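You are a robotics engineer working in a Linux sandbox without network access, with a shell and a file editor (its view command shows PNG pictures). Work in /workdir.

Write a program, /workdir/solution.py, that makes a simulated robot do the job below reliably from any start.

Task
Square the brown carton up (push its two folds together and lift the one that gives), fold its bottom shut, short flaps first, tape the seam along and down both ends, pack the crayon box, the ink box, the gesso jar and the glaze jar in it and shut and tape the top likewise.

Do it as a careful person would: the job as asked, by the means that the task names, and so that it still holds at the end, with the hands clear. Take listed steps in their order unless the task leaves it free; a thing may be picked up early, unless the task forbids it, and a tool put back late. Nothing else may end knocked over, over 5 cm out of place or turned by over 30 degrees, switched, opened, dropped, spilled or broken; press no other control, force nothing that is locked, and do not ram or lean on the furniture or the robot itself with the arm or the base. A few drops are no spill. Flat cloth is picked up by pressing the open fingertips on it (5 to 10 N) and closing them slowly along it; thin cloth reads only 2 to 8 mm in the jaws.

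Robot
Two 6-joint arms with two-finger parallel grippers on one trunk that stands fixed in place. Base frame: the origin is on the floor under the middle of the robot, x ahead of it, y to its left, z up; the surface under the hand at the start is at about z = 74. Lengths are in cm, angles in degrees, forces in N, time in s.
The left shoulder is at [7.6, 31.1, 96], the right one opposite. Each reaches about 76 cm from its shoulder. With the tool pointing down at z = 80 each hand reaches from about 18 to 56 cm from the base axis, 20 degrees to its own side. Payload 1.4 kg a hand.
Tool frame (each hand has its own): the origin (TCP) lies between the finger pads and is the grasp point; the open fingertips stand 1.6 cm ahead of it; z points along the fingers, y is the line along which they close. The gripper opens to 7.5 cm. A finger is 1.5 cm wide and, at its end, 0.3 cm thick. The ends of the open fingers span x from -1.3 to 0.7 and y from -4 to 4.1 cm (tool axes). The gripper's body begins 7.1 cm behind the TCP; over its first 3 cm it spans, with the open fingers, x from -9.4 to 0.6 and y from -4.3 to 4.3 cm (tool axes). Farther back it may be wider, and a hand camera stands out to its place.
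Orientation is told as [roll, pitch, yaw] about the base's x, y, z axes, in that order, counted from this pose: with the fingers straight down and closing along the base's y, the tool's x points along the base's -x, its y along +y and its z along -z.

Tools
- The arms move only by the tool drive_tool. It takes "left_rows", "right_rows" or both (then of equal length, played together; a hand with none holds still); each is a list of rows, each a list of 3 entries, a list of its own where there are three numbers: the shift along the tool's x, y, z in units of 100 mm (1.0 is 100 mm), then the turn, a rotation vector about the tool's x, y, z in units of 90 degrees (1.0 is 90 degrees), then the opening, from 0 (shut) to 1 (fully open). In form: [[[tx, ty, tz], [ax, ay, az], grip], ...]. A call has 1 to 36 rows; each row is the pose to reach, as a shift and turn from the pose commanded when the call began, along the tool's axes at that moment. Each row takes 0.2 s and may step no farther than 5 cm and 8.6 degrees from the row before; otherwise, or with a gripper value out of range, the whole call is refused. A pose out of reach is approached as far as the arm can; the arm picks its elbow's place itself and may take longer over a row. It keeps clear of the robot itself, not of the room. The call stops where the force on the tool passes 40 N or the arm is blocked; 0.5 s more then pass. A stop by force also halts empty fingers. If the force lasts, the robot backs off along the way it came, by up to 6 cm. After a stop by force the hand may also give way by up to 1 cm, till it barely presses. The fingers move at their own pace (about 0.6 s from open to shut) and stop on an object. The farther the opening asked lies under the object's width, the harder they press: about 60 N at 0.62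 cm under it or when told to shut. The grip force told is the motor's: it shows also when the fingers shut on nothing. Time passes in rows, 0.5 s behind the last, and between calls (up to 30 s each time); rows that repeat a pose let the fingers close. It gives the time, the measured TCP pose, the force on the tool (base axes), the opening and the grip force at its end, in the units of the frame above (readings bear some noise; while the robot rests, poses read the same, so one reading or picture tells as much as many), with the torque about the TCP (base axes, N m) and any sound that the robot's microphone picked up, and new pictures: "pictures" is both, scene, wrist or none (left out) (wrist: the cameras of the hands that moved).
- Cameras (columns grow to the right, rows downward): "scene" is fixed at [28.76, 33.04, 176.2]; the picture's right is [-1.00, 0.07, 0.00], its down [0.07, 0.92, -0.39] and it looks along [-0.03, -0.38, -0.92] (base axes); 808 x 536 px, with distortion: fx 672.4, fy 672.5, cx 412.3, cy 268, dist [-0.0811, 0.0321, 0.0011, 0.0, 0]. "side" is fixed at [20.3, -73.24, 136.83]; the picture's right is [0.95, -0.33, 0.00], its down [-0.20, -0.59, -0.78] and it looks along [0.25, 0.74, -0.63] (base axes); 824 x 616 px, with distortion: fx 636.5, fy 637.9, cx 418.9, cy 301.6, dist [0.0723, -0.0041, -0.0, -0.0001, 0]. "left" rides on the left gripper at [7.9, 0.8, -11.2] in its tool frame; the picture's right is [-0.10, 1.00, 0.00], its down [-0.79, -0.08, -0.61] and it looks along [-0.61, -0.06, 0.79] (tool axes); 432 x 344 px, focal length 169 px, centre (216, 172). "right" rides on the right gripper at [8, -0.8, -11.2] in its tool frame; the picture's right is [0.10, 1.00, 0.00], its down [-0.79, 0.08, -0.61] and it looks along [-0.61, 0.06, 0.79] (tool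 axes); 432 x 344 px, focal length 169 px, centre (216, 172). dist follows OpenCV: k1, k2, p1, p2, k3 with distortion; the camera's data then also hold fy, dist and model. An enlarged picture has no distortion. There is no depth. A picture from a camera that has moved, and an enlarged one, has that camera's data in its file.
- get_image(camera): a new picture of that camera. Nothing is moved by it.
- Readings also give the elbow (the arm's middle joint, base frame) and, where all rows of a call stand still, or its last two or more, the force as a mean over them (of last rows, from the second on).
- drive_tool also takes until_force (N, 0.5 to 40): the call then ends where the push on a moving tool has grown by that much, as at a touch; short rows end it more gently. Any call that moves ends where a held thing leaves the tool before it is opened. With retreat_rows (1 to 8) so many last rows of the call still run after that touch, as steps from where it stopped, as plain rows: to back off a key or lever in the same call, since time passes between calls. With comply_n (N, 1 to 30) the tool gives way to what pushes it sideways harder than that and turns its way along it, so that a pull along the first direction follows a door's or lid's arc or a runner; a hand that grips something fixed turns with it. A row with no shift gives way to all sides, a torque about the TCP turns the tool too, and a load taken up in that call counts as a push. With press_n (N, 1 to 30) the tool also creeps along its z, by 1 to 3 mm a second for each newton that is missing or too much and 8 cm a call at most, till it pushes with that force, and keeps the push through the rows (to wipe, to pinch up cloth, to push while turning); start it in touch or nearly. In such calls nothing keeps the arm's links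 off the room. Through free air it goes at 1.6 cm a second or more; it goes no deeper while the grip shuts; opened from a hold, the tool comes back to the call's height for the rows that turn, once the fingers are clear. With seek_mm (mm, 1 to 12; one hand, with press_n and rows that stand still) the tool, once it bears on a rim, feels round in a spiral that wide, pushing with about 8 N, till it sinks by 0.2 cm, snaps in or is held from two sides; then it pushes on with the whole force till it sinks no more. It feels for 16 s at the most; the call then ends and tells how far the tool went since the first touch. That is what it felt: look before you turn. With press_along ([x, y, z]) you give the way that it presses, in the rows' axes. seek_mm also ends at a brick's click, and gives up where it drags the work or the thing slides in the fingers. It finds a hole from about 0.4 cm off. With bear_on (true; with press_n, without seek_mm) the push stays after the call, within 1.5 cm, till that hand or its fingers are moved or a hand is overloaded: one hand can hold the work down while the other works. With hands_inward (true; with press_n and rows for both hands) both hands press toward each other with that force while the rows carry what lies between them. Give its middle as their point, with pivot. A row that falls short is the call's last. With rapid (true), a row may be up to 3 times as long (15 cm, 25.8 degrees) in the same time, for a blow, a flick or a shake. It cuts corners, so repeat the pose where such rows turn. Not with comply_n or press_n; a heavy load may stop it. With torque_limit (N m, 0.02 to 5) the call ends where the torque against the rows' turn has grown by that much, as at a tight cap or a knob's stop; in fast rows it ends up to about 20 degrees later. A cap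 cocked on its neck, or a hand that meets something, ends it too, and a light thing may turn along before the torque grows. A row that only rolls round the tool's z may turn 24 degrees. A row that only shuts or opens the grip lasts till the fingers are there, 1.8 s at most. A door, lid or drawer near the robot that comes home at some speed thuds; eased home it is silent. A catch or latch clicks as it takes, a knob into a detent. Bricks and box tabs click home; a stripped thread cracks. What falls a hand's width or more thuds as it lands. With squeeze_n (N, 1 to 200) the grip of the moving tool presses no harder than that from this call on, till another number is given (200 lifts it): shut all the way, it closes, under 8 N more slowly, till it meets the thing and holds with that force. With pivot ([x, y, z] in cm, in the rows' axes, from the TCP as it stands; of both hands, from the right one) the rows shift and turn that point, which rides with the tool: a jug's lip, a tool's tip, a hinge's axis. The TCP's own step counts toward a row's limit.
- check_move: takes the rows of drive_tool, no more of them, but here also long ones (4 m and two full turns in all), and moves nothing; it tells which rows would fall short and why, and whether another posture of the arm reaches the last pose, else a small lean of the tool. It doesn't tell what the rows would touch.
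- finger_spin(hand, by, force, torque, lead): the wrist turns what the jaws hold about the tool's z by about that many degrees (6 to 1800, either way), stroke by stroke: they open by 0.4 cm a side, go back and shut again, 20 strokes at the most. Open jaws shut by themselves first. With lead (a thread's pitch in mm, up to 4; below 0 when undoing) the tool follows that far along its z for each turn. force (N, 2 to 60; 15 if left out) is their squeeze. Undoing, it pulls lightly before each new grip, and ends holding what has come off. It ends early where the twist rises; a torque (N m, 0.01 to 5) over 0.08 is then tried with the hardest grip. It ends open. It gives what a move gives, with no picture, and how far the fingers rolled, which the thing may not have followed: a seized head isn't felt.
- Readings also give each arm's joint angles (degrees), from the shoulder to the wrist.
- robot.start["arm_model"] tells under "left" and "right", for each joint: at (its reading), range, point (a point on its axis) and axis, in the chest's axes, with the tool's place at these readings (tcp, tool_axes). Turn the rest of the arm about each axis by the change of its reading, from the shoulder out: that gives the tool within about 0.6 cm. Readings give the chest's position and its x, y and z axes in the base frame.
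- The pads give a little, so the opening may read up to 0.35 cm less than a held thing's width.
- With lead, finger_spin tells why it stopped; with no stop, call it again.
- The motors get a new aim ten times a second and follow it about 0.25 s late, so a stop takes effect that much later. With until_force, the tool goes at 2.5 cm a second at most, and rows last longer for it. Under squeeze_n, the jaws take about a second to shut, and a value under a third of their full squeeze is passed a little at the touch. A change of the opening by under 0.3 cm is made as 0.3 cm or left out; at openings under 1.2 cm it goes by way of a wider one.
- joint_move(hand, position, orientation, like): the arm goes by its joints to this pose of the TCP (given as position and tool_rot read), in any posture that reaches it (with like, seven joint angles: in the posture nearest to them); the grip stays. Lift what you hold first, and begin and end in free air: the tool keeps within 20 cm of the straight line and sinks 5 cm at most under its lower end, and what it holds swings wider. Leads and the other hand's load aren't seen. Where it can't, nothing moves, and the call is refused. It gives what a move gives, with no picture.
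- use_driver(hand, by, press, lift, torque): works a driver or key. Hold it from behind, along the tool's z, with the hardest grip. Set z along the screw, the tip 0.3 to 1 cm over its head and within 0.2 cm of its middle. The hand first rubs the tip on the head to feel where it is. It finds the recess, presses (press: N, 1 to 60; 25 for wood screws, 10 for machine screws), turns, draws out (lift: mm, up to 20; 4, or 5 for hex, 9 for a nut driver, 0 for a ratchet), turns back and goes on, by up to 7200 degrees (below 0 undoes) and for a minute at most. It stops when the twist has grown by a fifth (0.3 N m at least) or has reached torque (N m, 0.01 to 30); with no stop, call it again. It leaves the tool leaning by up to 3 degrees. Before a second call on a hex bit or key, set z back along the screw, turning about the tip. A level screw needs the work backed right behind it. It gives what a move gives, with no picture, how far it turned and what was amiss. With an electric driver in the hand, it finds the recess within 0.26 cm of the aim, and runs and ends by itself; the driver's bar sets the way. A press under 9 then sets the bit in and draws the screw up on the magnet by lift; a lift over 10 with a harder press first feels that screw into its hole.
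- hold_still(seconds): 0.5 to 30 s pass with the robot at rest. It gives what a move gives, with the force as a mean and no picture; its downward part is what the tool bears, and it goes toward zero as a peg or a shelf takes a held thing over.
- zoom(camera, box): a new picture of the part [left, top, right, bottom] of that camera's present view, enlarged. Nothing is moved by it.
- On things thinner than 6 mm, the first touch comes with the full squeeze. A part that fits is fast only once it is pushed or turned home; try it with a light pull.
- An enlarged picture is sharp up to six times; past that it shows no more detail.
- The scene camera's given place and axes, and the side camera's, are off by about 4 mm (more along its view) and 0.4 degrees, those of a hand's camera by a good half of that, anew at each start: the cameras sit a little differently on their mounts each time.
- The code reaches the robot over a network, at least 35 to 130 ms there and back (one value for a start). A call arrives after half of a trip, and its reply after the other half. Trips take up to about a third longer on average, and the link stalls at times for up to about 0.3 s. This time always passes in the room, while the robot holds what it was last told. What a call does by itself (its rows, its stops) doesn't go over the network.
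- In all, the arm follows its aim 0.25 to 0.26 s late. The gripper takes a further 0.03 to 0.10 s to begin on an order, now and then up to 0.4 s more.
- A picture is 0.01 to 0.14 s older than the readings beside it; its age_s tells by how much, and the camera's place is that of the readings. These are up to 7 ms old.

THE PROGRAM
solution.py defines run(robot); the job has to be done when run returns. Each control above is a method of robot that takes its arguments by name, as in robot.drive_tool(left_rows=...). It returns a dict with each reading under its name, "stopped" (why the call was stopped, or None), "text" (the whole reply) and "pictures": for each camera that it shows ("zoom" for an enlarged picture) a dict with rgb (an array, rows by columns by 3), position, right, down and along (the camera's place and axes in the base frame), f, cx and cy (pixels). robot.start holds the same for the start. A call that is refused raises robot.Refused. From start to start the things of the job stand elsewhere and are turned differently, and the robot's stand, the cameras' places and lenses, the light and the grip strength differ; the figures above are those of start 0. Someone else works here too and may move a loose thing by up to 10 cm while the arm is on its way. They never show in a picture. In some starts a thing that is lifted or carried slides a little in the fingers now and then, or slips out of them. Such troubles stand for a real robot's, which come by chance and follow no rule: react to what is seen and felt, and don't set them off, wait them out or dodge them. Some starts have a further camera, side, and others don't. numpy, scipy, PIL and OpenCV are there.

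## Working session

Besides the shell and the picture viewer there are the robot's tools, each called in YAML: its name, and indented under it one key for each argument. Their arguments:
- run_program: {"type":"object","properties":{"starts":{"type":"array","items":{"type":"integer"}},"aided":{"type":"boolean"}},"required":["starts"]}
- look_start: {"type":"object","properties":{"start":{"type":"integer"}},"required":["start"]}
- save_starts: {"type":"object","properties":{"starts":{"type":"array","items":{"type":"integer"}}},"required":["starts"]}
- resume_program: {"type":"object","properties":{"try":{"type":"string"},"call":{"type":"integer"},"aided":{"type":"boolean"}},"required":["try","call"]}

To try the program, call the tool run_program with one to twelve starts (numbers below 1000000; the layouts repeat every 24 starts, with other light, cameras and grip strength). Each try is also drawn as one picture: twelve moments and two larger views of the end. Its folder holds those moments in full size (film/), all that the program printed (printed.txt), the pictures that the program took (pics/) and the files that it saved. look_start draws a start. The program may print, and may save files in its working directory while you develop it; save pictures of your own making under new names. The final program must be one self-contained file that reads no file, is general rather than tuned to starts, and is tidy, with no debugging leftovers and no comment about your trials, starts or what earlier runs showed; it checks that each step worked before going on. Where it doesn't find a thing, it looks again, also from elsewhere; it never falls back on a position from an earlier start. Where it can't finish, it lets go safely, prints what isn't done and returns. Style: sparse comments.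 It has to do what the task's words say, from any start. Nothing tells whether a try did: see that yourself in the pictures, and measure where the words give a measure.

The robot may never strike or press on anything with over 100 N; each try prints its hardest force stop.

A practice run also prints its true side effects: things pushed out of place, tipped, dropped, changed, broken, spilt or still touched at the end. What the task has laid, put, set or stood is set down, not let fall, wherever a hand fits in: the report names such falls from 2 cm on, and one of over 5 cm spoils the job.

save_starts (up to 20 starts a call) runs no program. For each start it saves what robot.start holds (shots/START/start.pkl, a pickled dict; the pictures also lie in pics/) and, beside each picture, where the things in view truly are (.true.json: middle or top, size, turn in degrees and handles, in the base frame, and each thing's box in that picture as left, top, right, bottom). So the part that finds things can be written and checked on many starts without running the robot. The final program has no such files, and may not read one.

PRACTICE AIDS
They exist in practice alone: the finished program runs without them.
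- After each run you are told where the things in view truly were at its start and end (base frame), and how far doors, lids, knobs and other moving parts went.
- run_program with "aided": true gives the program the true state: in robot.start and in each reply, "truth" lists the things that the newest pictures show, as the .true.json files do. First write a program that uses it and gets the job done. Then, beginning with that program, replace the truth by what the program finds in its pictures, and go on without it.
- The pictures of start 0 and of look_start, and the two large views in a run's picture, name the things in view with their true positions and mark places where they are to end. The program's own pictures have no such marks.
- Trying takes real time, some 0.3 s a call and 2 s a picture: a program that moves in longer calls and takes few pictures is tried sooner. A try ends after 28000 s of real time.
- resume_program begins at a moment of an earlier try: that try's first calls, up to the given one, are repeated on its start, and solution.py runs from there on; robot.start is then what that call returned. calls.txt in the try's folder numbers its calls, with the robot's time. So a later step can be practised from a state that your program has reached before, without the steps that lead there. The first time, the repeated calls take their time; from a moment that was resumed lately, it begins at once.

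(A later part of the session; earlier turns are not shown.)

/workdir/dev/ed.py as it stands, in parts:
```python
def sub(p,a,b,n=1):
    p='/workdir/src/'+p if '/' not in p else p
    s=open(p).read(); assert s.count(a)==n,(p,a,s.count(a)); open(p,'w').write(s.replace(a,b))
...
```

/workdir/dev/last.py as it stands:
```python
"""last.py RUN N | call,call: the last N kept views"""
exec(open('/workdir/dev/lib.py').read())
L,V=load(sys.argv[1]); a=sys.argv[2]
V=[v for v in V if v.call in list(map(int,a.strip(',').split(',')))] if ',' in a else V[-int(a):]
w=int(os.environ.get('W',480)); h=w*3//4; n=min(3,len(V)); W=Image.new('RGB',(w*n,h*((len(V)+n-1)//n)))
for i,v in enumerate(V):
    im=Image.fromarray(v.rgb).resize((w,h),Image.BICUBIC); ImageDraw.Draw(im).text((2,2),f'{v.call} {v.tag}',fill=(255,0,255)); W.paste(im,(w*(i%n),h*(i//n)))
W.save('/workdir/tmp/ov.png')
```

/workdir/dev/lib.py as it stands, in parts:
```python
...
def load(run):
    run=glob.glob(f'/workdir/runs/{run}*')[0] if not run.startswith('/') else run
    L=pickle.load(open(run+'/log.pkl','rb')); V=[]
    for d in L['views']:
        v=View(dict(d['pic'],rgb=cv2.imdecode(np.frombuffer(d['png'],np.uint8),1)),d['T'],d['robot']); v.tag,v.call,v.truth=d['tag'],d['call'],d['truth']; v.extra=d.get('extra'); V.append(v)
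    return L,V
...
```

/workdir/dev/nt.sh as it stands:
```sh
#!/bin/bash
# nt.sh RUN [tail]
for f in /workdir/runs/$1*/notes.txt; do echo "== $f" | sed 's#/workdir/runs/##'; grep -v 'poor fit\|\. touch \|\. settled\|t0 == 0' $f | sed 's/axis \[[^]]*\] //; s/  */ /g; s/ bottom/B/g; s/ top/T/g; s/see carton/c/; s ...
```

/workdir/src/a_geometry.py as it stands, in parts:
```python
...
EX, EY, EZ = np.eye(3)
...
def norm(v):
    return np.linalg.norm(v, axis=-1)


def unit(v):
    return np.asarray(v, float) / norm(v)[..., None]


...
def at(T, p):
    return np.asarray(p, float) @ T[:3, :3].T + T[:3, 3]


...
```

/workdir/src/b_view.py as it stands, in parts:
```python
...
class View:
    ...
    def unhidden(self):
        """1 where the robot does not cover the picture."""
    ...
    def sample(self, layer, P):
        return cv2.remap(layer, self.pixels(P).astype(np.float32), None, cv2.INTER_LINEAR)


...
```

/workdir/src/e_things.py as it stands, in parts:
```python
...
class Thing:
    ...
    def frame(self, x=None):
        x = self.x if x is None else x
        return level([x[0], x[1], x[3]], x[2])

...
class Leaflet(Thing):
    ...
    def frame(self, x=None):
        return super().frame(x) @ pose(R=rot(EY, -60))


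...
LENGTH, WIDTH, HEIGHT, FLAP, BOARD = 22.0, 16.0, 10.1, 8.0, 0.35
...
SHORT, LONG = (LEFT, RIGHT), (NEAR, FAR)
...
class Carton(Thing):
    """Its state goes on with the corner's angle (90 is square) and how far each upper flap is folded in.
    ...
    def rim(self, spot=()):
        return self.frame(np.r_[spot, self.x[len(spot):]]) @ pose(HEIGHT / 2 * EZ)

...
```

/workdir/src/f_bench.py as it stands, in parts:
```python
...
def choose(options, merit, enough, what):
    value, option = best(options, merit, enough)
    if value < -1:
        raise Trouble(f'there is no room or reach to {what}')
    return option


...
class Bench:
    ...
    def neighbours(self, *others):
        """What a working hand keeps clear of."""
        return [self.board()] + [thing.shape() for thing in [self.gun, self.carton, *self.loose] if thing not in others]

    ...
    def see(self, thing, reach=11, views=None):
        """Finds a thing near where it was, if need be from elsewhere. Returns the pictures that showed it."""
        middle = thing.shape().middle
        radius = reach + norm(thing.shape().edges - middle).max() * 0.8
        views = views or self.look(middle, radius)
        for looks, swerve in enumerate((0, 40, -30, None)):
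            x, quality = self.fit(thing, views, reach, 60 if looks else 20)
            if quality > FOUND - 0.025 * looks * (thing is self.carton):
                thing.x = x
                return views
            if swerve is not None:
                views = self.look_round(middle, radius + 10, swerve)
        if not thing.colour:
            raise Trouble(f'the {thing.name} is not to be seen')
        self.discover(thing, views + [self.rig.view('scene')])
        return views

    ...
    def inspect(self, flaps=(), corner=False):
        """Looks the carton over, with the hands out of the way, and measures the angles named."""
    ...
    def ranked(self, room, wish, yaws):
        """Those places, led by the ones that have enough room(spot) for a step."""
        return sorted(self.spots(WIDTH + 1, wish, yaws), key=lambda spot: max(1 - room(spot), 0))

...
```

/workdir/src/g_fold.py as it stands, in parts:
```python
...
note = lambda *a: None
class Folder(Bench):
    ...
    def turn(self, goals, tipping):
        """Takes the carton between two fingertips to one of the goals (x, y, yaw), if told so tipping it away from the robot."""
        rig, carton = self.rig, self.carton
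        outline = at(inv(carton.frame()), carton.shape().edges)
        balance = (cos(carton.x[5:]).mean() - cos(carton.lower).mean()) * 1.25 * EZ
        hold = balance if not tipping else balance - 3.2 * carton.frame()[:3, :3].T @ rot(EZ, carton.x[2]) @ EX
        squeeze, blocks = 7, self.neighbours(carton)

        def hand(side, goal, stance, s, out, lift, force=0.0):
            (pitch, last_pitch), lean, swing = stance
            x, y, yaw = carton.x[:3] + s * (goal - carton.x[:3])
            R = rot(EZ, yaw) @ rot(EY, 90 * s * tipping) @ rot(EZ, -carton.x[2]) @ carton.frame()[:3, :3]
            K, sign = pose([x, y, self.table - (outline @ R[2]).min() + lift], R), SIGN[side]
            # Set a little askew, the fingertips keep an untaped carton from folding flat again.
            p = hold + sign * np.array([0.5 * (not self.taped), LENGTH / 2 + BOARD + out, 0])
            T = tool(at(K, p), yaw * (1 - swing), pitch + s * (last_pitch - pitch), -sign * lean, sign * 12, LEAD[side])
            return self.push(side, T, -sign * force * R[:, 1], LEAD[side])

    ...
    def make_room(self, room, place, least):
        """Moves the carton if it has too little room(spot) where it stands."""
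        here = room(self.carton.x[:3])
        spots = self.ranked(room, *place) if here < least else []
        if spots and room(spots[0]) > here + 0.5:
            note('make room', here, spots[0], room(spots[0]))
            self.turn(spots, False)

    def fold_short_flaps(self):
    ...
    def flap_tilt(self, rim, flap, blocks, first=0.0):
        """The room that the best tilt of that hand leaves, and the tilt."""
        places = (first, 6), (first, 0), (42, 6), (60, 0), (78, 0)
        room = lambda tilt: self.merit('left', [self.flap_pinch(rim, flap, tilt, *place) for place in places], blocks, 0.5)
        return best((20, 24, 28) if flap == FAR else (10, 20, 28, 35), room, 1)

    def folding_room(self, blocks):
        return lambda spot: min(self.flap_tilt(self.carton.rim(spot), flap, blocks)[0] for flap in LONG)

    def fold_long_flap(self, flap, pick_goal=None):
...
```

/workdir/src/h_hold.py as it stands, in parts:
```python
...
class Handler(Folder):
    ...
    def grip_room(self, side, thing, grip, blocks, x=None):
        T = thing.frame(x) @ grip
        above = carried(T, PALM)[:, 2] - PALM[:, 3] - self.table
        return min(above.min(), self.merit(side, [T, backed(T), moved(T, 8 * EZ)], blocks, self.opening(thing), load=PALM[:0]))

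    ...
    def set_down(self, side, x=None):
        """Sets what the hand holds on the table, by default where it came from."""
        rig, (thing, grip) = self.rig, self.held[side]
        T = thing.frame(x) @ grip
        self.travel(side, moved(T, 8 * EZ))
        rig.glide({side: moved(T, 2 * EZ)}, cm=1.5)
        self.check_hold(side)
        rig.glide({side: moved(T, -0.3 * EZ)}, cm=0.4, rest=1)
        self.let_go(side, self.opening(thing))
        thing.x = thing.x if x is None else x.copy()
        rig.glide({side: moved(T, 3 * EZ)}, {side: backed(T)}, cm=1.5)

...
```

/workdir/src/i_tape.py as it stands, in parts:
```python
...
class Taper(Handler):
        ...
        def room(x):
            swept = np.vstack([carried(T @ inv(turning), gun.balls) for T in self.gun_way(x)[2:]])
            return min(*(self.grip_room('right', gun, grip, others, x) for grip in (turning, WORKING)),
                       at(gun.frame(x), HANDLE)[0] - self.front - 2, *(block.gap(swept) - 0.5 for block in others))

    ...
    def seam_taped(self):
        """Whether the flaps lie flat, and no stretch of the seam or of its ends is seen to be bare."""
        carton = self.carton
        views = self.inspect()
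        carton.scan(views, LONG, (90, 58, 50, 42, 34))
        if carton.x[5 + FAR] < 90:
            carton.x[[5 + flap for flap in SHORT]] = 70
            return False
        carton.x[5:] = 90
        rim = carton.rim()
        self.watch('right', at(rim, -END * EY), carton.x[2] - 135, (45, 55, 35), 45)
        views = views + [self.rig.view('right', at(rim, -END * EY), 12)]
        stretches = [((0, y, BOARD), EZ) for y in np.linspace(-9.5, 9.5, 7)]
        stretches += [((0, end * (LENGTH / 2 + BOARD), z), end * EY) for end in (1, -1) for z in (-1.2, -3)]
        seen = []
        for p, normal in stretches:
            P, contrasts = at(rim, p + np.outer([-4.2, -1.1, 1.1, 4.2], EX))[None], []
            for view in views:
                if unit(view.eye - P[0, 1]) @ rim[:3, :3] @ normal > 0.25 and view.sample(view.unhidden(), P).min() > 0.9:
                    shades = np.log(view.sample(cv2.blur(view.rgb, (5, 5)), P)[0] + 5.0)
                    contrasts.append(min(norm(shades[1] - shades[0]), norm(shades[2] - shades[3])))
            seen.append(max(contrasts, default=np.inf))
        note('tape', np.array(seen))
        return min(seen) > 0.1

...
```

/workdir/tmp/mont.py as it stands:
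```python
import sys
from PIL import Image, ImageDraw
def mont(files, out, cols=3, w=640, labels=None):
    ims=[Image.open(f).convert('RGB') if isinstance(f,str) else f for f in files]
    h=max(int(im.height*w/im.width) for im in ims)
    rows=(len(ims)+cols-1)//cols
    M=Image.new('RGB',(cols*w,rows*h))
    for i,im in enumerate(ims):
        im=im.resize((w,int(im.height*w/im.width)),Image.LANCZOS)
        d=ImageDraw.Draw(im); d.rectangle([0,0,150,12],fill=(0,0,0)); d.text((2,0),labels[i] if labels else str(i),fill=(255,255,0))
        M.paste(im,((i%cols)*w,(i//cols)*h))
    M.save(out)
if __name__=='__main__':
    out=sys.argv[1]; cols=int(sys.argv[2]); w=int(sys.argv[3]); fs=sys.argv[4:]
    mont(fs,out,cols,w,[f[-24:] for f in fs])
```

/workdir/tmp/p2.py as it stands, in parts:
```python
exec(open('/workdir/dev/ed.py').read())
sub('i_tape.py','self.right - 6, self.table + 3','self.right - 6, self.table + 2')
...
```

```bash
cd /workdir; dev/nt.sh 060 20; dev/nt.sh 057_start80 48 | head -42
```

```text
== 060_start72/notes.txt
#89 t189 PRINT Trying again: there is no room or reach to take the carton.
#94 t204  tip 216.51 216.51
#94 t204 c [ 34.1 -15.2 -36.6 74.05 79.6 0 0 0 0 ] q 0.57 3 true [ 35.1 -15.4 82.2] corner 78.60 yaw -126.00 {}
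#94 t204 PRINT Trying again: there is no room or reach to take the carton.
#99 t216  tip 193.61 193.61
#99 t216 c [ 34 -15.2 -36.6 74.05 79.6 0 0 0 0 ] q 0.55 3 true [ 35.1 -15.4 82.2] corner 78.60 yaw -126.00 {}
#99 t216 PRINT Trying again: there is no room or reach to take the carton.
#104 t229  tip 193.66 193.66
#104 t229 c [ 34 -15.25 -36.75 74.05 79.6 0 0 0 0 ] q 0.55 3 true [ 35.1 -15.4 82.2] corner 78.60 yaw -126.00 {}
#104 t229 Traceback (most recent call last):
 File "solution.py", line 2002, in run
 STEPS[k][1](job)
 ~~~~~~~~~~~^^^^^
 File "solution.py", line 1806, in tip
 self.achieve(lambda: self.turn(spots() if spots else self.spots(depth), True), done)
 ~~~~~~~~~~~~^^^^^^^^^^^^^^^^^^^^^^^^^^^^^^^^^^^^^^^^^^^^^^^^^^^^^^^^^^^^^^^^^^^^^^^^
 File "solution.py", line 1785, in achieve
 raise Trouble(it did not work in several tries)
<run_path>.Trouble: it did not work in several tries

== 057_start80/notes.txt
#50 t76 table 73.90 front 38.00 leaflet [ 68.65 -26.51 0.3 73.9 ] (cart, [53.2, -26.5, 0.3]) (tape, [59.1, -54.7, 0.2]) (cray, [52.6, 2.6, -87.0]) (ink , [64.5, 1.0, -54.0]) (gess, [44.8, -1.0, 0.0]) 
#50 t76 == 1 square the carton up
#55 t104 c [ 53.6 -26.5 0.45 73.9 -1.2 0 0 0 0 ] q 0.42 3 true [ 54 -26.5 74.65] corner 2.00 yaw -90.00 {}
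#64 t120  touching [-1.94 -0.32 0.29] [ -1.84 -37.69 1.09]
#65 t128  slack -0.36
#76 t162 c [ 45.45 -23.21 0.75 73.9 92.2 0 0 0 0 ] q 0.51 3 true [ 46.3 -23.2 82.4] corner 92.10 yaw -89.00 {}
#76 t162 == 2 turn itsB up
#81 t198 c [ 45.45 -23.11 0.75 73.9 92.2 0 0 0 0 ] q 0.60 3 true [ 46.3 -23.2 82.4] corner 92.10 yaw -89.00 {}
#81 t198  stances [ 46 -19 0.] ((62, -5), 48, 0) ((70, 15), 40, 0)
#91 t223  tip 212.98 -115.07
#91 t223 c [ 47.3 -19 -6.75 73.9 81 0 0 0 0 ] q 0.49 3 true [ 47.9 -19 87.1] corner 98.70 yaw -97.00 {}
#91 t223 == 3 fold the shortB flaps
#91 t223  make room -10.94 [ 46 -19 0.] 3.99
#96 t239 c [ 47.2 -18.95 -6.6 73.9 81.2 0 0 0 0 ] q 0.55 3 true [ 47.9 -19 87.1] corner 98.70 yaw -97.00 {}
#96 t239  stances [ 46 -19 0.] ((30, 30), 40, 0) ((30, 30), 40, 0)
#106 t258 c [ 46.35 -18.85 0.9 73.9 102.2 0 0 0 0 ] q 0.57 3 true [ 46.95 -18.8 87.1 ] corner 77.80 yaw -89.00 {}
#107 t266  stances (38, 25, -0.5) (30, 25, 1)
#108 t271 STOP stopped in row 21 (right hand): the force on the tool passed its limit at 41 N (the readings are from after the stop); the commanded pose is
#108 t271 PRINT Trying again: a move was cut short: stopped in row 21 (right hand): the force on the tool passed its limit at 41 N (the readings are from after the stop); the commanded pose is now the
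#119 t283 c [ 50.55 -18.55 4.35 73.9 91.4 0 46 0 38 ] q 0.37 3 true [ 51.3 -18.45 87.1 ] corner 88.80 yaw -86.00 {frontB: -5, leftB: 36, backB: -11, rightB: 42, backT: 4}
#124 t295 c [ 50.55 -18.55 4.35 73.9 91.4 0 46 0 38 ] q 0.35 3 true [ 51.3 -18.45 87.1 ] corner 88.80 yaw -86.00 {frontB: -5, leftB: 36, backB: -11, rightB: 42, backT: 4}
#124 t295  stances (38, 25, -0.5) (22, 17, -0.5)
#132 t319 c [ 50.7 -18.5 4.65 73.9 90.2 0 66 0 74 ] q 0.34 3 true [ 51.5 -18.55 87.1 ] corner 88.60 yaw -86.00 {frontB: -5, leftB: 71, backB: -11, rightB: 66, backT: 4}
#132 t319 == 4 fold the nearB flap
#142 t338 c [ 50.8 -18.6 4.95 73.9 91 0 66 0 74 ] q 0.34 3 true [ 51.5 -18.55 87.1 ] corner 88.60 yaw -86.00 {frontB: -5, leftB: 71, backB: -11, rightB: 66, backT: 4}
#144 t354  None
#160 t388 c [ 51.15 -18.3 4.95 73.9 92 -10 66 42 74 ] q 0.38 3 true [ 51.8 -18.35 87.1 ] corner 88.10 yaw -85.00 {frontB: 41, leftB: 88, backB: -11, rightB: 84, backT: 4}
#160 t388 == 5 fold the farB flap
#160 t388 PRINT Trying again: a pose is out of reach of the left arm.
#165 t398 c [ 51.15 -18.2 4.65 73.9 91.6 -10 66 42 74 ] q 0.39 3 true [ 51.8 -18.35 87.1 ] corner 88.10 yaw -85.00 {frontB: 41, leftB: 88, backB: -11, rightB: 84, backT: 4}
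#165 t398 PRINT Trying again: a pose is out of reach of the left arm.
#170 t407 c [ 51.2 -18.15 4.8 73.9 91.6 -10 66 42 74 ] q 0.38 3 true [ 51.8 -18.35 87.1 ] corner 88.10 yaw -85.00 {frontB: 41, leftB: 88, backB: -11, rightB: 84, backT: 4}
#170 t407 PRINT Trying again: a pose is out of reach of the left arm.
#175 t414 c [ 51.2 -18.15 4.8 73.9 91.6 -10 66 42 74 ] q 0.38 3 true [ 51.8 -18.35 87.1 ] corner 88.10 yaw -85.00 {frontB: 41, leftB: 88, backB: -11, rightB: 84, backT: 4}
#175 t414 PRINT Trying again: a pose is out of reach of the left arm.
#180 t422 c [ 51.2 -18.2 4.8 73.9 91.6 -10 66 42 74 ] q 0.39 3 true [ 51.8 -18.35 87.1 ] corner 88.10 yaw -85.00 {frontB: 41, leftB: 88, backB: -11, rightB: 84, backT: 4}
#180 t422 Traceback (most recent call last):
 File "solution.py", line 2002, in run
 STEPS[k][1](job)
 ~~~~~~~~~~~^^^^^
 File "solution.py", line 1833, in far_flap
```

```bash
cd /workdir; sed -i 's/balance - 3.2 \* carton.frame()/balance - 4.2 * carton.frame()/' src/g_fold.py; python3 - <<'E'
import glob,re
for f in sorted(glob.glob('/workdir/runs/05[567]*/notes.txt')):
    st=-1; out={}
    for l in open(f):
        m=re.search(r'== (\d+) ',l)
        if m: st=int(m.group(1))
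        m=re.search(r'see carton \[([^\]]*)\].*corner ([\d.]+) yaw (\S+)',l)
        if m and st<7:
            x=list(map(float,m.group(1).split())); out[st]=(x[4],float(m.group(2)),x[2],x[0])
    print(f[14:25],' | '.join('%d: %.0f/%.0f yaw %.0f'%(k,(v[0] if k<2 else 180-v[0]),v[1],v[2]) for k,v in out.items() if k in (1,2,3,4,5)))
E
dev/nt.sh 057_start58 16; dev/nt.sh 057_start52 400 | grep -n "== 1[0-8]\|inside\|PRINT\|fallen\|make room"
```

```text
055_start27 1: 94/92 yaw 2 | 2: 96/95 yaw 1 | 3: 92/92 yaw 1 | 4: 90/90 yaw -1 | 5: 90/90 yaw 45
055_start29 1: 92/92 yaw 1 | 2: 97/97 yaw 1 | 3: 92/92 yaw 0 | 4: 88/88 yaw -2 | 5: 90/89 yaw 40
056_start36 1: 86/86 yaw 0 | 2: 96/96 yaw 0 | 3: 92/92 yaw -0 | 4: 91/91 yaw 0 | 5: 90/90 yaw 40
056_start37 1: 92/92 yaw 1 | 2: 94/94 yaw 0 | 3: 91/91 yaw 1 | 4: 91/91 yaw -1 | 5: 90/90 yaw 40
056_start38 1: 92/92 yaw -0 | 2: 91/92 yaw 1 | 3: 91/91 yaw 1 | 4: 90/90 yaw -0 | 5: 90/90 yaw 45
056_start39 1: 92/92 yaw 1 | 2: 94/95 yaw 1 | 3: 92/92 yaw 1 | 4: 91/91 yaw -1 | 5: 90/90 yaw 39
056_start40 1: 92/92 yaw 0 | 2: 97/96 yaw -1 | 3: 93/92 yaw -1 | 4: 90/90 yaw -3 | 5: 91/90 yaw 45
056_start41 1: 92/92 yaw 0 | 2: 97/98 yaw 0 | 3: 92/92 yaw -1 | 4: 91/91 yaw -2 | 5: 90/90 yaw 45
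056_start43 1: 92/92 yaw 2 | 2: 92/91 yaw 2 | 3: 90/90 yaw 3 | 4: 91/90 yaw -0 | 5: 90/90 yaw 45
056_start44 1: 92/92 yaw -1 | 2: 97/97 yaw -0 | 3: 91/91 yaw -0 | 4: 90/90 yaw -2 | 5: 89/90 yaw 39
056_start45 1: 92/92 yaw 2 | 2: 96/95 yaw -1 | 3: 92/92 yaw -1 | 4: 91/91 yaw -1 | 5: 90/90 yaw 44
056_start46 1: 92/92 yaw 1 | 2: 92/92 yaw 1 | 3: 92/91 yaw 1 | 4: 91/91 yaw 0 | 5: 90/90 yaw 45
056_start47 1: 92/92 yaw 2 | 2: 92/92 yaw 2 | 3: 91/91 yaw 1 | 4: 92/91 yaw 0 | 5: 91/90 yaw 44
056_start66 1: 92/92 yaw 2 | 2: 93/93 yaw -0 | 3: 91/91 yaw 0 | 4: 88/88 yaw -3 | 5: 90/89 yaw 44
057_start49 1: 92/92 yaw 1 | 2: 97/97 yaw -1 | 3: 91/92 yaw -1 | 4: 91/91 yaw -3 | 5: 90/90 yaw 45
057_start50 1: 92/92 yaw -0 | 2: 94/93 yaw 0 | 3: 92/91 yaw 0 | 4: 91/90 yaw -1 | 5: 91/90 yaw 49
057_start51 1: 92/92 yaw 2 | 2: 92/91 yaw 2 | 3: 92/91 yaw 2 | 4: 90/90 yaw 2 | 5: 90/90 yaw 45
057_start52 1: 89/92 yaw 1 | 2: 95/94 yaw -0 | 3: 92/92 yaw -0 | 4: 90/91 yaw -2 | 5: 90/90 yaw 45
057_start53 1: 92/92 yaw 1 | 2: 95/96 yaw 1 | 3: 91/91 yaw 1 | 4: 90/90 yaw 0 | 5: 89/90 yaw 45
057_start54 1: 86/86 yaw 1 | 2: 91/91 yaw 2 | 3: 91/91 yaw 2 | 4: 92/92 yaw -1 | 5: 91/90 yaw 45
057_start55 1: 92/92 yaw -0 | 2: 92/91 yaw 1 | 3: 91/90 yaw 1 | 4: 89/90 yaw 2 | 5: 90/90 yaw 45
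057_start57 1: 92/92 yaw 2 | 2: 96/96 yaw -2 | 3: 92/92 yaw -2 | 4: 91/90 yaw -3 | 5: 90/90 yaw 43
057_start58 1: 92/92 yaw 0 | 2: 92/90 yaw 3 | 3: 91/90 yaw 3 | 4: 92/90 yaw 2 | 5: 91/90 yaw 44
057_start59 1: 91/92 yaw 1 | 2: 95/94 yaw 1 | 3: 92/91 yaw 1 | 4: 91/91 yaw 1 | 5: 92/90 yaw 45
057_start72 1: 91/87 yaw -2 | 2: 92/85 yaw -40
057_start80 1: 92/92 yaw 1 | 2: 99/99 yaw -7 | 3: 90/89 yaw 5 | 4: 88/88 yaw 5 | 5: 88/88 yaw 5
== 057_start58/notes.txt
 ~~~~~~~~~~~^^^^^^^^^^^^^^
 File "solution.py", line 1773, in insist
 return act()
 File "solution.py", line 1407, in recover
 self.set_down(side)
 ~~~~~~~~~~~~~^^^^^^
 File "solution.py", line 1390, in set_down
 self.travel(side, moved(T, 8 * EZ))
 ~~~~~~~~~~~^^^^^^^^^^^^^^^^^^^^^^^^
 File "solution.py", line 992, in travel
 self.rig.travel(side, T, self.blocks())
 ~~~~~~~~~~~~~~~^^^^^^^^^^^^^^^^^^^^^^^^
 File "solution.py", line 597, in travel
 raise Trouble(fa pose is out of reach of the {side} arm)
<run_path>.Trouble: a pose is out of reach of the right arm

56:#252 t634 == 10 pack the crayon box
68:#295 t724  inside crayon box 0.73 0.67
69:#295 t724 == 11 pack the ink box
81:#339 t809  inside ink box 0.77 0.60
82:#339 t809 == 12 pack the gesso jar
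93:#367 t860  inside gesso jar 0.87 0.36
94:#367 t860 == 13 pack the glaze jar
105:#396 t920  inside glaze jar 0.88 0.14
106:#396 t920 == 14 fold the shortT flaps
110:#409 t955 == 15 fold the nearT flap
114:#430 t1005 == 16 fold the farT flap
118:#447 t1048 == 17 tape theT
164:#616 t1480 == 18 put the tape gun back
```

```bash
cd /workdir; W=170 dev/nt.sh 057_start58 400 | awk '/== 6 /,/== 7 /'; W=170 dev/nt.sh 057_start58 400 | awk '/== 17 /,/Traceback/'; W=170 dev/nt.sh 057_start52 400 | awk '/== 17 /,/== 18/' | grep "tape \[\|cut\|gauge"; grep -h "\. tape" runs/057*/notes.txt | sed 's/  */ /g'
```

```text
#140 t357 == 6 tape theB
#144 t371 see tape gun [ 55.3 -40.05 0 73.65] q 0.68 2 handle [ 42.7 -42.65] true [ 42 -42.7 76.9] 0.00 0
#155 t391 see tape gun [ 49.83 -35.25 35.6 73.65] q 0.69 2 handle [ 41.1 -44.7] true [ 40.5 -45.1 76.9] 36.00 0
#160 t400 STOP stopped in row 5 (right hand): the held thing left the tool; the commanded pose is now the measured one
#160 t400 PRINT Trying again: a move was cut short: stopped in row 5 (right hand): the held thing left the tool; the commanded pose is now the measured one.
#163 t403 see tape gun [ 49.27 -37.43 33.2 73.65] q 0.68 2 handle [ 40.15 -46.5 ] true [ 39.5 -46.8 76.9] 33.00 0
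#170 t418 c [ 41.8 -15.6 43.2 73.65 88.4 42 70 42 70 ] q 0.35 3 true [ 41.4 -15.85 87.1 ] corner 89.90 yaw -44.00 {backB: 42, frontB: 41, leftB: 86, rightB: 86}
#174 t433 see tape gun [ 49.27 -37.53 33 73.65] q 0.68 2 handle [ 40.12 -46.57] true [ 39.5 -46.8 76.9] 33.00 0
#183 t455 c [ 41.8 -16.1 45.45 73.65 93.2 42 70 42 70 ] q 0.41 2 true [ 41.4 -15.85 87.1 ] corner 89.90 yaw -44.00 {backB: 42, frontB: 41, leftB: 86, rightB: 86}
#186 t455  gauge [ 0.2 0.05 -0.1 0.15 0.3 2.85 -0.8 ] [ 0.6 -0.05 0.99] 3
#189 t466  hold [ 0.28 5.27 -0.28]
#191 t470  set [-13.19 -6.94] 
#192 t474  rolled [-12.66 -0.68] rip, rip
#194 t480  set [-9.98 0.92] rip
#195 t483  rolled [-3.65 0.98] rip, rip
#198 t491  hold [ 6.73 8.91 -0.32]
#200 t504  rolled [9.36 1.57] rip, rip, rip, riprip, rip, rip
#202 t510  set [12.42 -1.81] rip
#203 t513  rolled [12.39 -6.58] rip
#208 t520  cut 8 snap
#223 t560 c [ 41.8 -16 44.85 73.65 90.6 90 90 90 90 ] q 0.36 3 true [ 41.25 -16.05 87.1 ] corner 89.70 yaw -44.00 {backB: 90, frontB: 90, leftB: 90, rightB: 90}
#225 t566  tape [0.74 0.65 0.64 0.66 0.68 0.64 0.66 0.29 0.28 0.5 0.41]
#225 t566 == 7 set the carton straight
#508 t1158 == 17 tape theT
#512 t1174 see tape gun [ 50.17 -37.13 30.6 73.65] q 0.71 2 handle [ 40.65 -45.78] true [ 40 -46 76.9] 30.00 0
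#522 t1196 c [ 41.9 -14.4 44.25 73.65 89 42 70 42 70 ] q 0.40 2 true [ 41.65 -14.5 79.3 ] corner 89.70 yaw -45.00 {backB: 89, frontB: 89, leftB: 89, rightB: 89, backT: 40
#525 t1196  gauge [ 0.25 0.1 0 -0.15 -0.45 2.7 -0.8 ] [ 0.65 -0.03 0.99] 3
#528 t1206  hold [ 0.15 5.55 -0.47]
#530 t1211  set [-13.57 -4.93] rip
#531 t1214  rolled [-12.59 0.04] rip, rip
#533 t1220  set [-9.76 0.72] 
#534 t1224  rolled [-3.63 0.69] rip, rip
#537 t1232  hold [ 6.86 8.98 -0.3 ]
#539 t1244  rolled [9.47 1.37] rip, rip, rip, rip, riprip, rip
#541 t1250  set [12.12 -1.77] rip
#542 t1252  rolled [12.06 -4.77] rip
#547 t1259  cut 8 snap
#551 t1272 PRINT Trying again: a pose is out of reach of the right arm.
#551 t1272 PRINT Once more: a pose is out of reach of the right arm.
#551 t1272 PRINT Once more: a pose is out of reach of the right arm.
#551 t1272 st):
 File "solution.py", line 2002, in run
 STEPS[k][1](job)
 ~~~~~~~~~~~^^^^^
 File "solution.py", line 1836, in seal
 self.achieve(self.tape, self.seam_taped, 8)
 ~~~~~~~~~~~~^^^^^^^^^^^^^^^^^^^^^^^^^^^^^^^
 File "solution.py", line 1782, in achieve
 self.insist(self.recover)
 ~~~~~~~~~~~^^^^^^^^^^^^^^
 File "solution.py", line 1773, in insist
 return act()
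 File "solution.py", line 1407, in recover
 self.set_down(side)
 ~~~~~~~~~~~~~^^^^^^
 File "solution.py", line 1390, in set_down
 self.travel(side, moved(T, 8 * EZ))
 ~~~~~~~~~~~^^^^^^^^^^^^^^^^^^^^^^^^
 File "solution.py", line 992, in travel
 self.rig.travel(side, T, self.blocks())
 ~~~~~~~~~~~~~~~^^^^^^^^^^^^^^^^^^^^^^^^
 File "solution.py", line 597, in travel
 raise Trouble(fa pose is out of reach of the {side} arm)
<run_path>.Trouble: a pose is out of reach of the right arm

#463 t1087  gauge [-0.25 0.25 -0.3 2.25 2.85 0.75 0.4 ] [0.5 0.11 0.84] 3
#486 t1153  cut 10 snap
#503 t1198  tape [0.74 0.75 0.73 0.68 0.64 0.64 0.69 0.72 0.78 0.07 0.11]
#519 t1230  gauge [ 0.05 0 -0.4 0 0.6 0.45 0.4 ] [0.46 0.12 0.88] 3
#542 t1294  cut 10 snap
#559 t1338  tape [0.71 0.76 0.73 0.68 0.67 0.62 0.68 0.71 0.72 0.05 0.17]
#576 t1371  gauge [-0.15 0.2 -0.3 2.55 2.55 0.9 0.2 ] [0.49 0.09 0.83] 3
#599 t1436  cut 10 snap
#616 t1480  tape [0.71 0.74 0.75 0.69 0.62 0.63 0.69 0.59 0.62 0.32 0.25]
#208 t527 . tape [0.74 0.72 0.69 0.66 0.63 0.66 0.65 0.69 0.63 0.53 0.41]
#508 t1203 . tape [0.74 0.71 0.7 0.68 0.62 0.64 0.69 0.88 0.77 0.61 0.57]
#212 t516 . tape [0.74 0.71 0.7 0.69 0.69 0.69 0.66 0.51 0.51 inf inf]
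#501 t1153 . tape [0.75 0.7 0.74 0.68 0.64 0.65 0.71 0.74 0.74 0.41 0.36]
#207 t518 . tape [0.75 0.72 0.69 0.69 0.63 0.65 0.65 0.74 0.69 0.54 0.48]
#503 t1157 . tape [0.72 0.71 0.72 0.64 0.63 0.63 0.72 0.72 0.71 0.57 0.59]
#207 t534 . tape [0.74 0.7 0.71 0.7 0.68 0.7 0.66 0.85 0.87 0.48 0.39]
#503 t1198 . tape [0.74 0.75 0.73 0.68 0.64 0.64 0.69 0.72 0.78 0.07 0.11]
#559 t1338 . tape [0.71 0.76 0.73 0.68 0.67 0.62 0.68 0.71 0.72 0.05 0.17]
#616 t1480 . tape [0.71 0.74 0.75 0.69 0.62 0.63 0.69 0.59 0.62 0.32 0.25]
#212 t543 . tape [0.76 0.73 0.72 0.71 0.69 0.67 0.67 0.66 0.66 0.63 0.47]
#493 t1195 . tape [0.72 0.78 0.76 0.7 0.67 0.69 0.73 0.58 0.55 0.43 0.44]
#206 t525 . tape [0.76 0.71 0.72 0.7 0.71 0.72 0.69 0.66 0.63 0.58 0.46]
#498 t1172 . tape [0.72 0.75 0.74 0.7 0.67 0.72 0.75 0.78 0.68 0.56 0.47]
#230 t600 . tape [0.75 0.75 0.73 0.72 0.68 0.68 0.66 0.57 0.57 0.64 0.44]
#532 t1275 . tape [0.73 0.75 0.73 0.73 0.68 0.68 0.73 0.57 0.53 0.55 0.51]
#207 t527 . tape [0.73 0.65 0.66 0.65 0.64 0.65 0.63 0.58 0.54 0.52 0.4 ]
#514 t1216 . tape [0.69 0.71 0.7 0.68 0.62 0.63 0.62 0.8 0.72 0.28 0.26]
#225 t566 . tape [0.74 0.65 0.64 0.66 0.68 0.64 0.66 0.29 0.28 0.5 0.41]
#210 t531 . tape [0.71 0.62 0.64 0.64 0.67 0.68 0.67 0.57 0.52 0.43 0.38]
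#499 t1173 . tape [0.72 0.74 0.75 0.69 0.66 0.66 0.72 0.64 0.57 0.58 0.53]
```

```bash
cd /workdir; W=170 dev/nt.sh 057_start52 400 | awk '/== 17 /,/== 18/' | head -16; W=520 python3 dev/last.py 057_start52 500,501,503,559,616,615
```

```text
#447 t1048 == 17 tape theT
#451 t1065 see tape gun [ 52.15 -36.99 36 73.45] q 0.69 2 handle [ 43.49 -46.5 ] true [ 43.7 -46.6 76.9] 36.00 0
#460 t1087 c [ 45.35 -12.85 49.1 73.45 90.6 42 70 42 70 ] q 0.43 2 true [ 45.7 -12.85 79.3 ] corner 89.70 yaw -40.00 {frontB: 89, leftB: 89, backB: 89, rightB: 89, leftT:
#463 t1087  gauge [-0.25 0.25 -0.3 2.25 2.85 0.75 0.4 ] [0.5 0.11 0.84] 3
#466 t1098  hold [-0.04 5.69 -0.31]
#468 t1102  set [-13.23 -5 ] rip
#469 t1105  rolled [-13.26 -0.96] rip
#471 t1112  set [-9.6 0.97] 
#472 t1115  rolled [-3.63 1.02] rip, rip
#475 t1123  hold [ 6.79 9.19 -0.34]
#477 t1135  rolled [10 1.39] rip, rip, rip, riprip, rip, rip
#479 t1142  set [12.64 -2.16] rip
#480 t1144  rolled [12.61 -4.83] rip
#486 t1153  cut 10 snap
#501 t1191 c [ 45.4 -13 49.25 73.45 89.6 90 90 90 90 ] q 0.40 3 true [ 45.7 -12.9 79.2] corner 89.70 yaw -40.00 {frontB: 90, leftB: 89, backB: 90, rightB: 89, leftT: 90, 
#503 t1198  tape [0.74 0.75 0.73 0.68 0.64 0.64 0.69 0.72 0.78 0.07 0.11]
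```

View /workdir/tmp/ov.png

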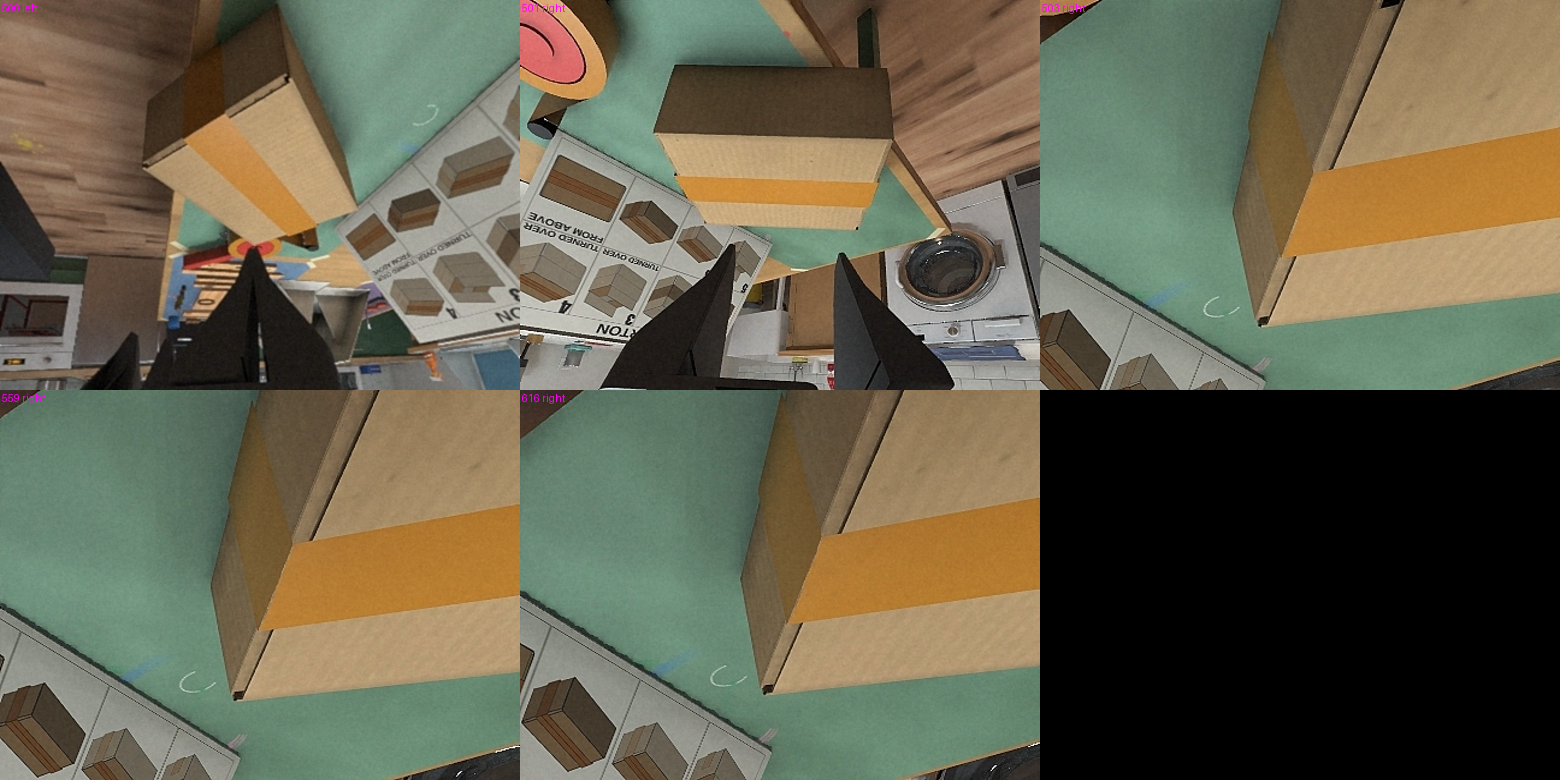

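```bash
cd /workdir; cat dev/ed.py; python3 - <<'E'
exec(open('/workdir/dev/ed.py').read())
sub('g_fold', '''        squeeze, blocks = 7, self.neighbours(carton)
''', '''        squeeze, blocks = 7 if tipping or self.taped else 5, self.neighbours(carton)
        # Set a little askew, the fingertips push an untaped carton toward square and keep it from folding flat again.
        askew = 0 if self.taped else 0.35 if carton.lying else 0.03 * (90 - carton.x[4])
''')
sub('g_fold', '''            # Set a little askew, the fingertips keep an untaped carton from folding flat again.
            p = hold + sign * np.array([0.5 * (not self.taped), LENGTH / 2 + BOARD + out, 0])
''', '''            p = hold + sign * np.array([askew, LENGTH / 2 + BOARD + out, 0])
''')
sub('g_fold', '''        """Moves the carton if it has too little room(spot) where it stands."""
        here = room(self.carton.x[:3])
        spots = self.ranked(room, *place) if here < least else []
        if spots and room(spots[0]) > here + 0.5:
            note('make room', here, spots[0], room(spots[0]))
            self.turn(spots, False)
''', '''        """Moves the carton until it stands square and has enough room(spot)."""
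        for _ in range(3):
            here = room(self.carton.x[:3]) if abs(self.carton.x[4] - 90) < 9 else -np.inf
            spots = self.ranked(room, *place) if here < least else []
            if not spots or room(spots[0]) < here + 0.5:
                return
            note('make room', here, spots[0], room(spots[0]))
            self.turn(spots, False)
            self.inspect()
''')
sub('g_fold', '''        return lambda spot: min(self.flap_tilt(self.carton.rim(spot), flap, blocks)[0] for flap in LONG)
''', '''        return lambda spot: min(self.flap_tilt(self.carton.rim(spot), flap, blocks, min(self.carton.x[5 + flap], 0))[0] for flap in LONG)
''')
sub('h_hold', '''        """Sets what the hand holds on the table, by default where it came from."""
        rig, (thing, grip) = self.rig, self.held[side]
        T = thing.frame(x) @ grip
''', '''        """Sets what the hand holds on the table, by default where it came from, if need be turned a little."""
        rig, (thing, grip) = self.rig, self.held[side]
        places = [(thing.x if x is None else x) + [0, 0, turn, 0] for turn in (0, 4, -4, 8, -8, 14, -14)]
        x = choose(places, lambda x: self.grip_room(side, thing, grip, [], x), 0.3, f'set the {thing.name} down')
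        T = thing.frame(x) @ grip
''')
sub('h_hold', '''        thing.x = thing.x if x is None else x.copy()
''', '''        thing.x = x
''')
sub('i_tape', '''            P, contrasts = at(rim, p + np.outer([-4.2, -1.1, 1.1, 4.2], EX))[None], []
            for view in views:
                if unit(view.eye - P[0, 1]) @ rim[:3, :3] @ normal > 0.25 and view.sample(view.unhidden(), P).min() > 0.9:
                    shades = np.log(view.sample(cv2.blur(view.rgb, (5, 5)), P)[0] + 5.0)
                    contrasts.append(min(norm(shades[1] - shades[0]), norm(shades[2] - shades[3])))
''', '''            P, contrasts = at(rim, [p + off * normal + np.outer([-4.2, -1.1, 1.1, 4.2], EX) for off in (0, 0.4, -0.4)]), []
            for view in views:
                if unit(view.eye - P[0, 1]) @ rim[:3, :3] @ normal > 0.25 and view.sample(view.unhidden(), P).min() > 0.9:
                    # Tape is redder than the card on both sides of it.
                    redness = np.log(view.sample(cv2.blur(view.rgb, (5, 5)), P) + 5.0) @ [1, 0, -1]
                    contrasts.append(np.minimum(redness[:, 1] - redness[:, 0], redness[:, 2] - redness[:, 3]).max())
''')
E
cat > tmp/tp.py <<'E'
exec(open('/workdir/dev/lib.py').read())
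for run in sorted(glob.glob('/workdir/runs/057*'))+sorted(glob.glob('/workdir/runs/056*')):
    L,V=load(run); calls=[int(l.split()[0][1:]) for l in open(run+'/notes.txt') if '. tape [' in l]
    for c in calls:
        e=[s for s in L['marks']['seen'] if s[1]=='carton' and s[0]<=c][-1]; K=Carton(); K.x=e[2].copy(); K.lying=False; K.lower=e[4]; K.x[5:]=90
        views=[v for v in V if v.call in e[5] or v.call==c]; rim=K.rim()
        stretches = [((0, y, BOARD), EZ) for y in np.linspace(-9.5, 9.5, 3)]
        stretches += [((0, end * (LENGTH / 2 + BOARD), z), end * EY) for end in (1, -1) for z in (-1.2, -3)]
        # controls: bare card
        stretches += [((0,0,0),EX),((0,0,0),-EX)]
        seen=[]
        for p,normal in stretches:
            across=EX
            if abs(normal[0]): p=normal*8.35+[0,0,-3]; across=EY
            P, contrasts = at(rim, [p + off * normal + np.outer([-4.2, -1.1, 1.1, 4.2], across) for off in (0, 0.4, -0.4)]), []
            for view in views:
                if unit(view.eye - P[0, 1]) @ rim[:3, :3] @ normal > 0.25 and view.sample(view.unhidden(), P).min() > 0.9:
                    redness = np.log(view.sample(cv2.blur(view.rgb, (5, 5)), P) + 5.0) @ [1, 0, -1]
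                    contrasts.append(np.minimum(redness[:, 1] - redness[:, 0], redness[:, 2] - redness[:, 3]).max())
            seen.append(max(contrasts, default=np.inf))
        print(run[-11:],c,np.array(seen))
E
python3 tmp/tp.py
```

```text
def sub(p,a,b,n=1):
    p='/workdir/src/'+p if '/' not in p else p
    s=open(p).read(); assert s.count(a)==n,(p,a,s.count(a)); open(p,'w').write(s.replace(a,b))
def between(p,a,b,new):
    p='/workdir/src/'+p if '/' not in p else p
    s=open(p).read(); i=s.index(a); j=s.index(b,i+1) if b else len(s); open(p,'w').write(s[:i]+new+s[j:])
057_start49 208 [0.78 0.72 0.73 0.75 0.75 0.56 0.47  inf 0.  ]
057_start49 508 [0.8  0.71 0.74 0.91 0.82 0.66 0.65  inf 0.01]
057_start50 212 [ 0.75  0.72  0.7   0.6   0.6    inf   inf   inf -0.01]
057_start50 501 [0.77 0.72 0.73 0.76 0.76 0.46 0.42  inf 0.01]
057_start51 207 [0.77 0.74 0.72 0.75 0.77 0.61 0.51  inf 0.  ]
057_start51 503 [0.79 0.7  0.74 0.8  0.82 0.65 0.61  inf 0.01]
057_start52 207 [0.76 0.74 0.72 0.85 0.85 0.5  0.43  inf 0.01]
057_start52 503 [ 0.73  0.72  0.75  0.76  0.75 -0.02 -0.06   inf  0.  ]
057_start52 559 [0.73 0.71 0.75 0.73 0.7  0.35 0.34  inf 0.  ]
057_start52 616 [0.73 0.75 0.74 0.72 0.73 0.52 0.32  inf 0.01]
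057_start53 212 [ 0.77  0.76  0.75  0.7   0.75  0.65  0.54   inf -0.  ]
057_start53 493 [0.79 0.75 0.76 0.7  0.65 0.58 0.57  inf 0.01]
057_start54 206 [ 0.77  0.75  0.78  0.73  0.78  0.56  0.48   inf -0.  ]
057_start54 498 [0.8  0.74 0.78 0.86 0.82 0.67 0.58  inf 0.02]
057_start55 230 [0.78 0.75 0.77 0.73 0.7  0.63 0.5   inf 0.  ]
057_start55 532 [ 0.81  0.74  0.75  0.71  0.61  0.64  0.64   inf -0.01]
057_start57 207 [ 0.77  0.68  0.66  0.7   0.69  0.54  0.47   inf -0.  ]
057_start57 514 [0.76 0.72 0.72 0.82 0.82 0.35 0.33  inf 0.02]
057_start58 225 [0.77 0.71 0.67 0.42 0.43 0.55 0.44  inf 0.01]
057_start59 210 [0.77 0.66 0.7  0.67 0.64 0.49 0.45  inf 0.03]
057_start59 499 [0.8  0.74 0.73 0.68 0.74 0.66 0.65  inf 0.01]
056_start36 214 [ 0.72  0.71  0.73  0.77  0.75  0.43  0.37   inf -0.01]
056_start36 503 [0.74 0.68 0.72 0.66 0.61 0.61 0.56  inf 0.01]
056_start37 231 [0.76 0.76 0.78 0.76 0.73 0.66 0.53  inf 0.  ]
056_start37 533 [ 0.66  0.76  0.76  0.69  0.66  0.54  0.33   inf -0.01]
056_start37 562 [ 0.69  0.74  0.79  0.69  0.63  0.62  0.33   inf -0.01]
056_start38 213 [ 0.68  0.73  0.73  0.75  0.71   inf   inf   inf -0.01]
056_start38 522 [0.77 0.75 0.75 0.77 0.74 0.43 0.4   inf 0.01]
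056_start39 208 [ 0.64  0.71  0.77  0.8   0.75  0.45  0.35   inf -0.04]
056_start40 208 [ 0.75  0.68  0.68  0.73  0.73  0.54  0.44   inf -0.03]
056_start41 209 [ 0.79  0.77  0.79  0.73  0.75  0.59  0.52   inf -0.03]
056_start43 211 [ 0.79  0.76  0.76  0.73  0.64  0.51  0.48   inf -0.06]
056_start44 217 [ 0.77  0.72  0.69 -0.01  0.    0.69  0.59   inf -0.02]
056_start44 269 [ 0.72  0.75  0.73 -0.01  0.    0.4   0.34   inf -0.01]
056_start44 331 [ 0.76  0.72  0.72 -0.01  0.    0.71  0.53   inf -0.03]
056_start46 208 [ 0.76  0.72  0.74  0.68  0.63  0.58  0.49   inf -0.  ]
056_start46 545 [0.79 0.73 0.73 0.73 0.7  0.64 0.59  inf 0.  ]
056_start47 227 [0.79 0.67 0.7  0.57 0.54 0.54 0.48  inf 0.  ]
056_start47 533 [0.74 0.72 0.75 0.65 0.71 0.44 0.35  inf 0.03]
056_start66 211 [0.76 0.76 0.71 0.89 0.93  inf  inf  inf 0.03]
056_start66 551 [0.77 0.71 0.69 0.79 0.81 0.44 0.39  inf 0.  ]Traceback (most recent call last):
  File "<stdin>", line 2, in <module>
  File "<string>", line 3, in sub
FileNotFoundError: [Errno 2] No such file or directory: '/workdir/src/g_fold'
```

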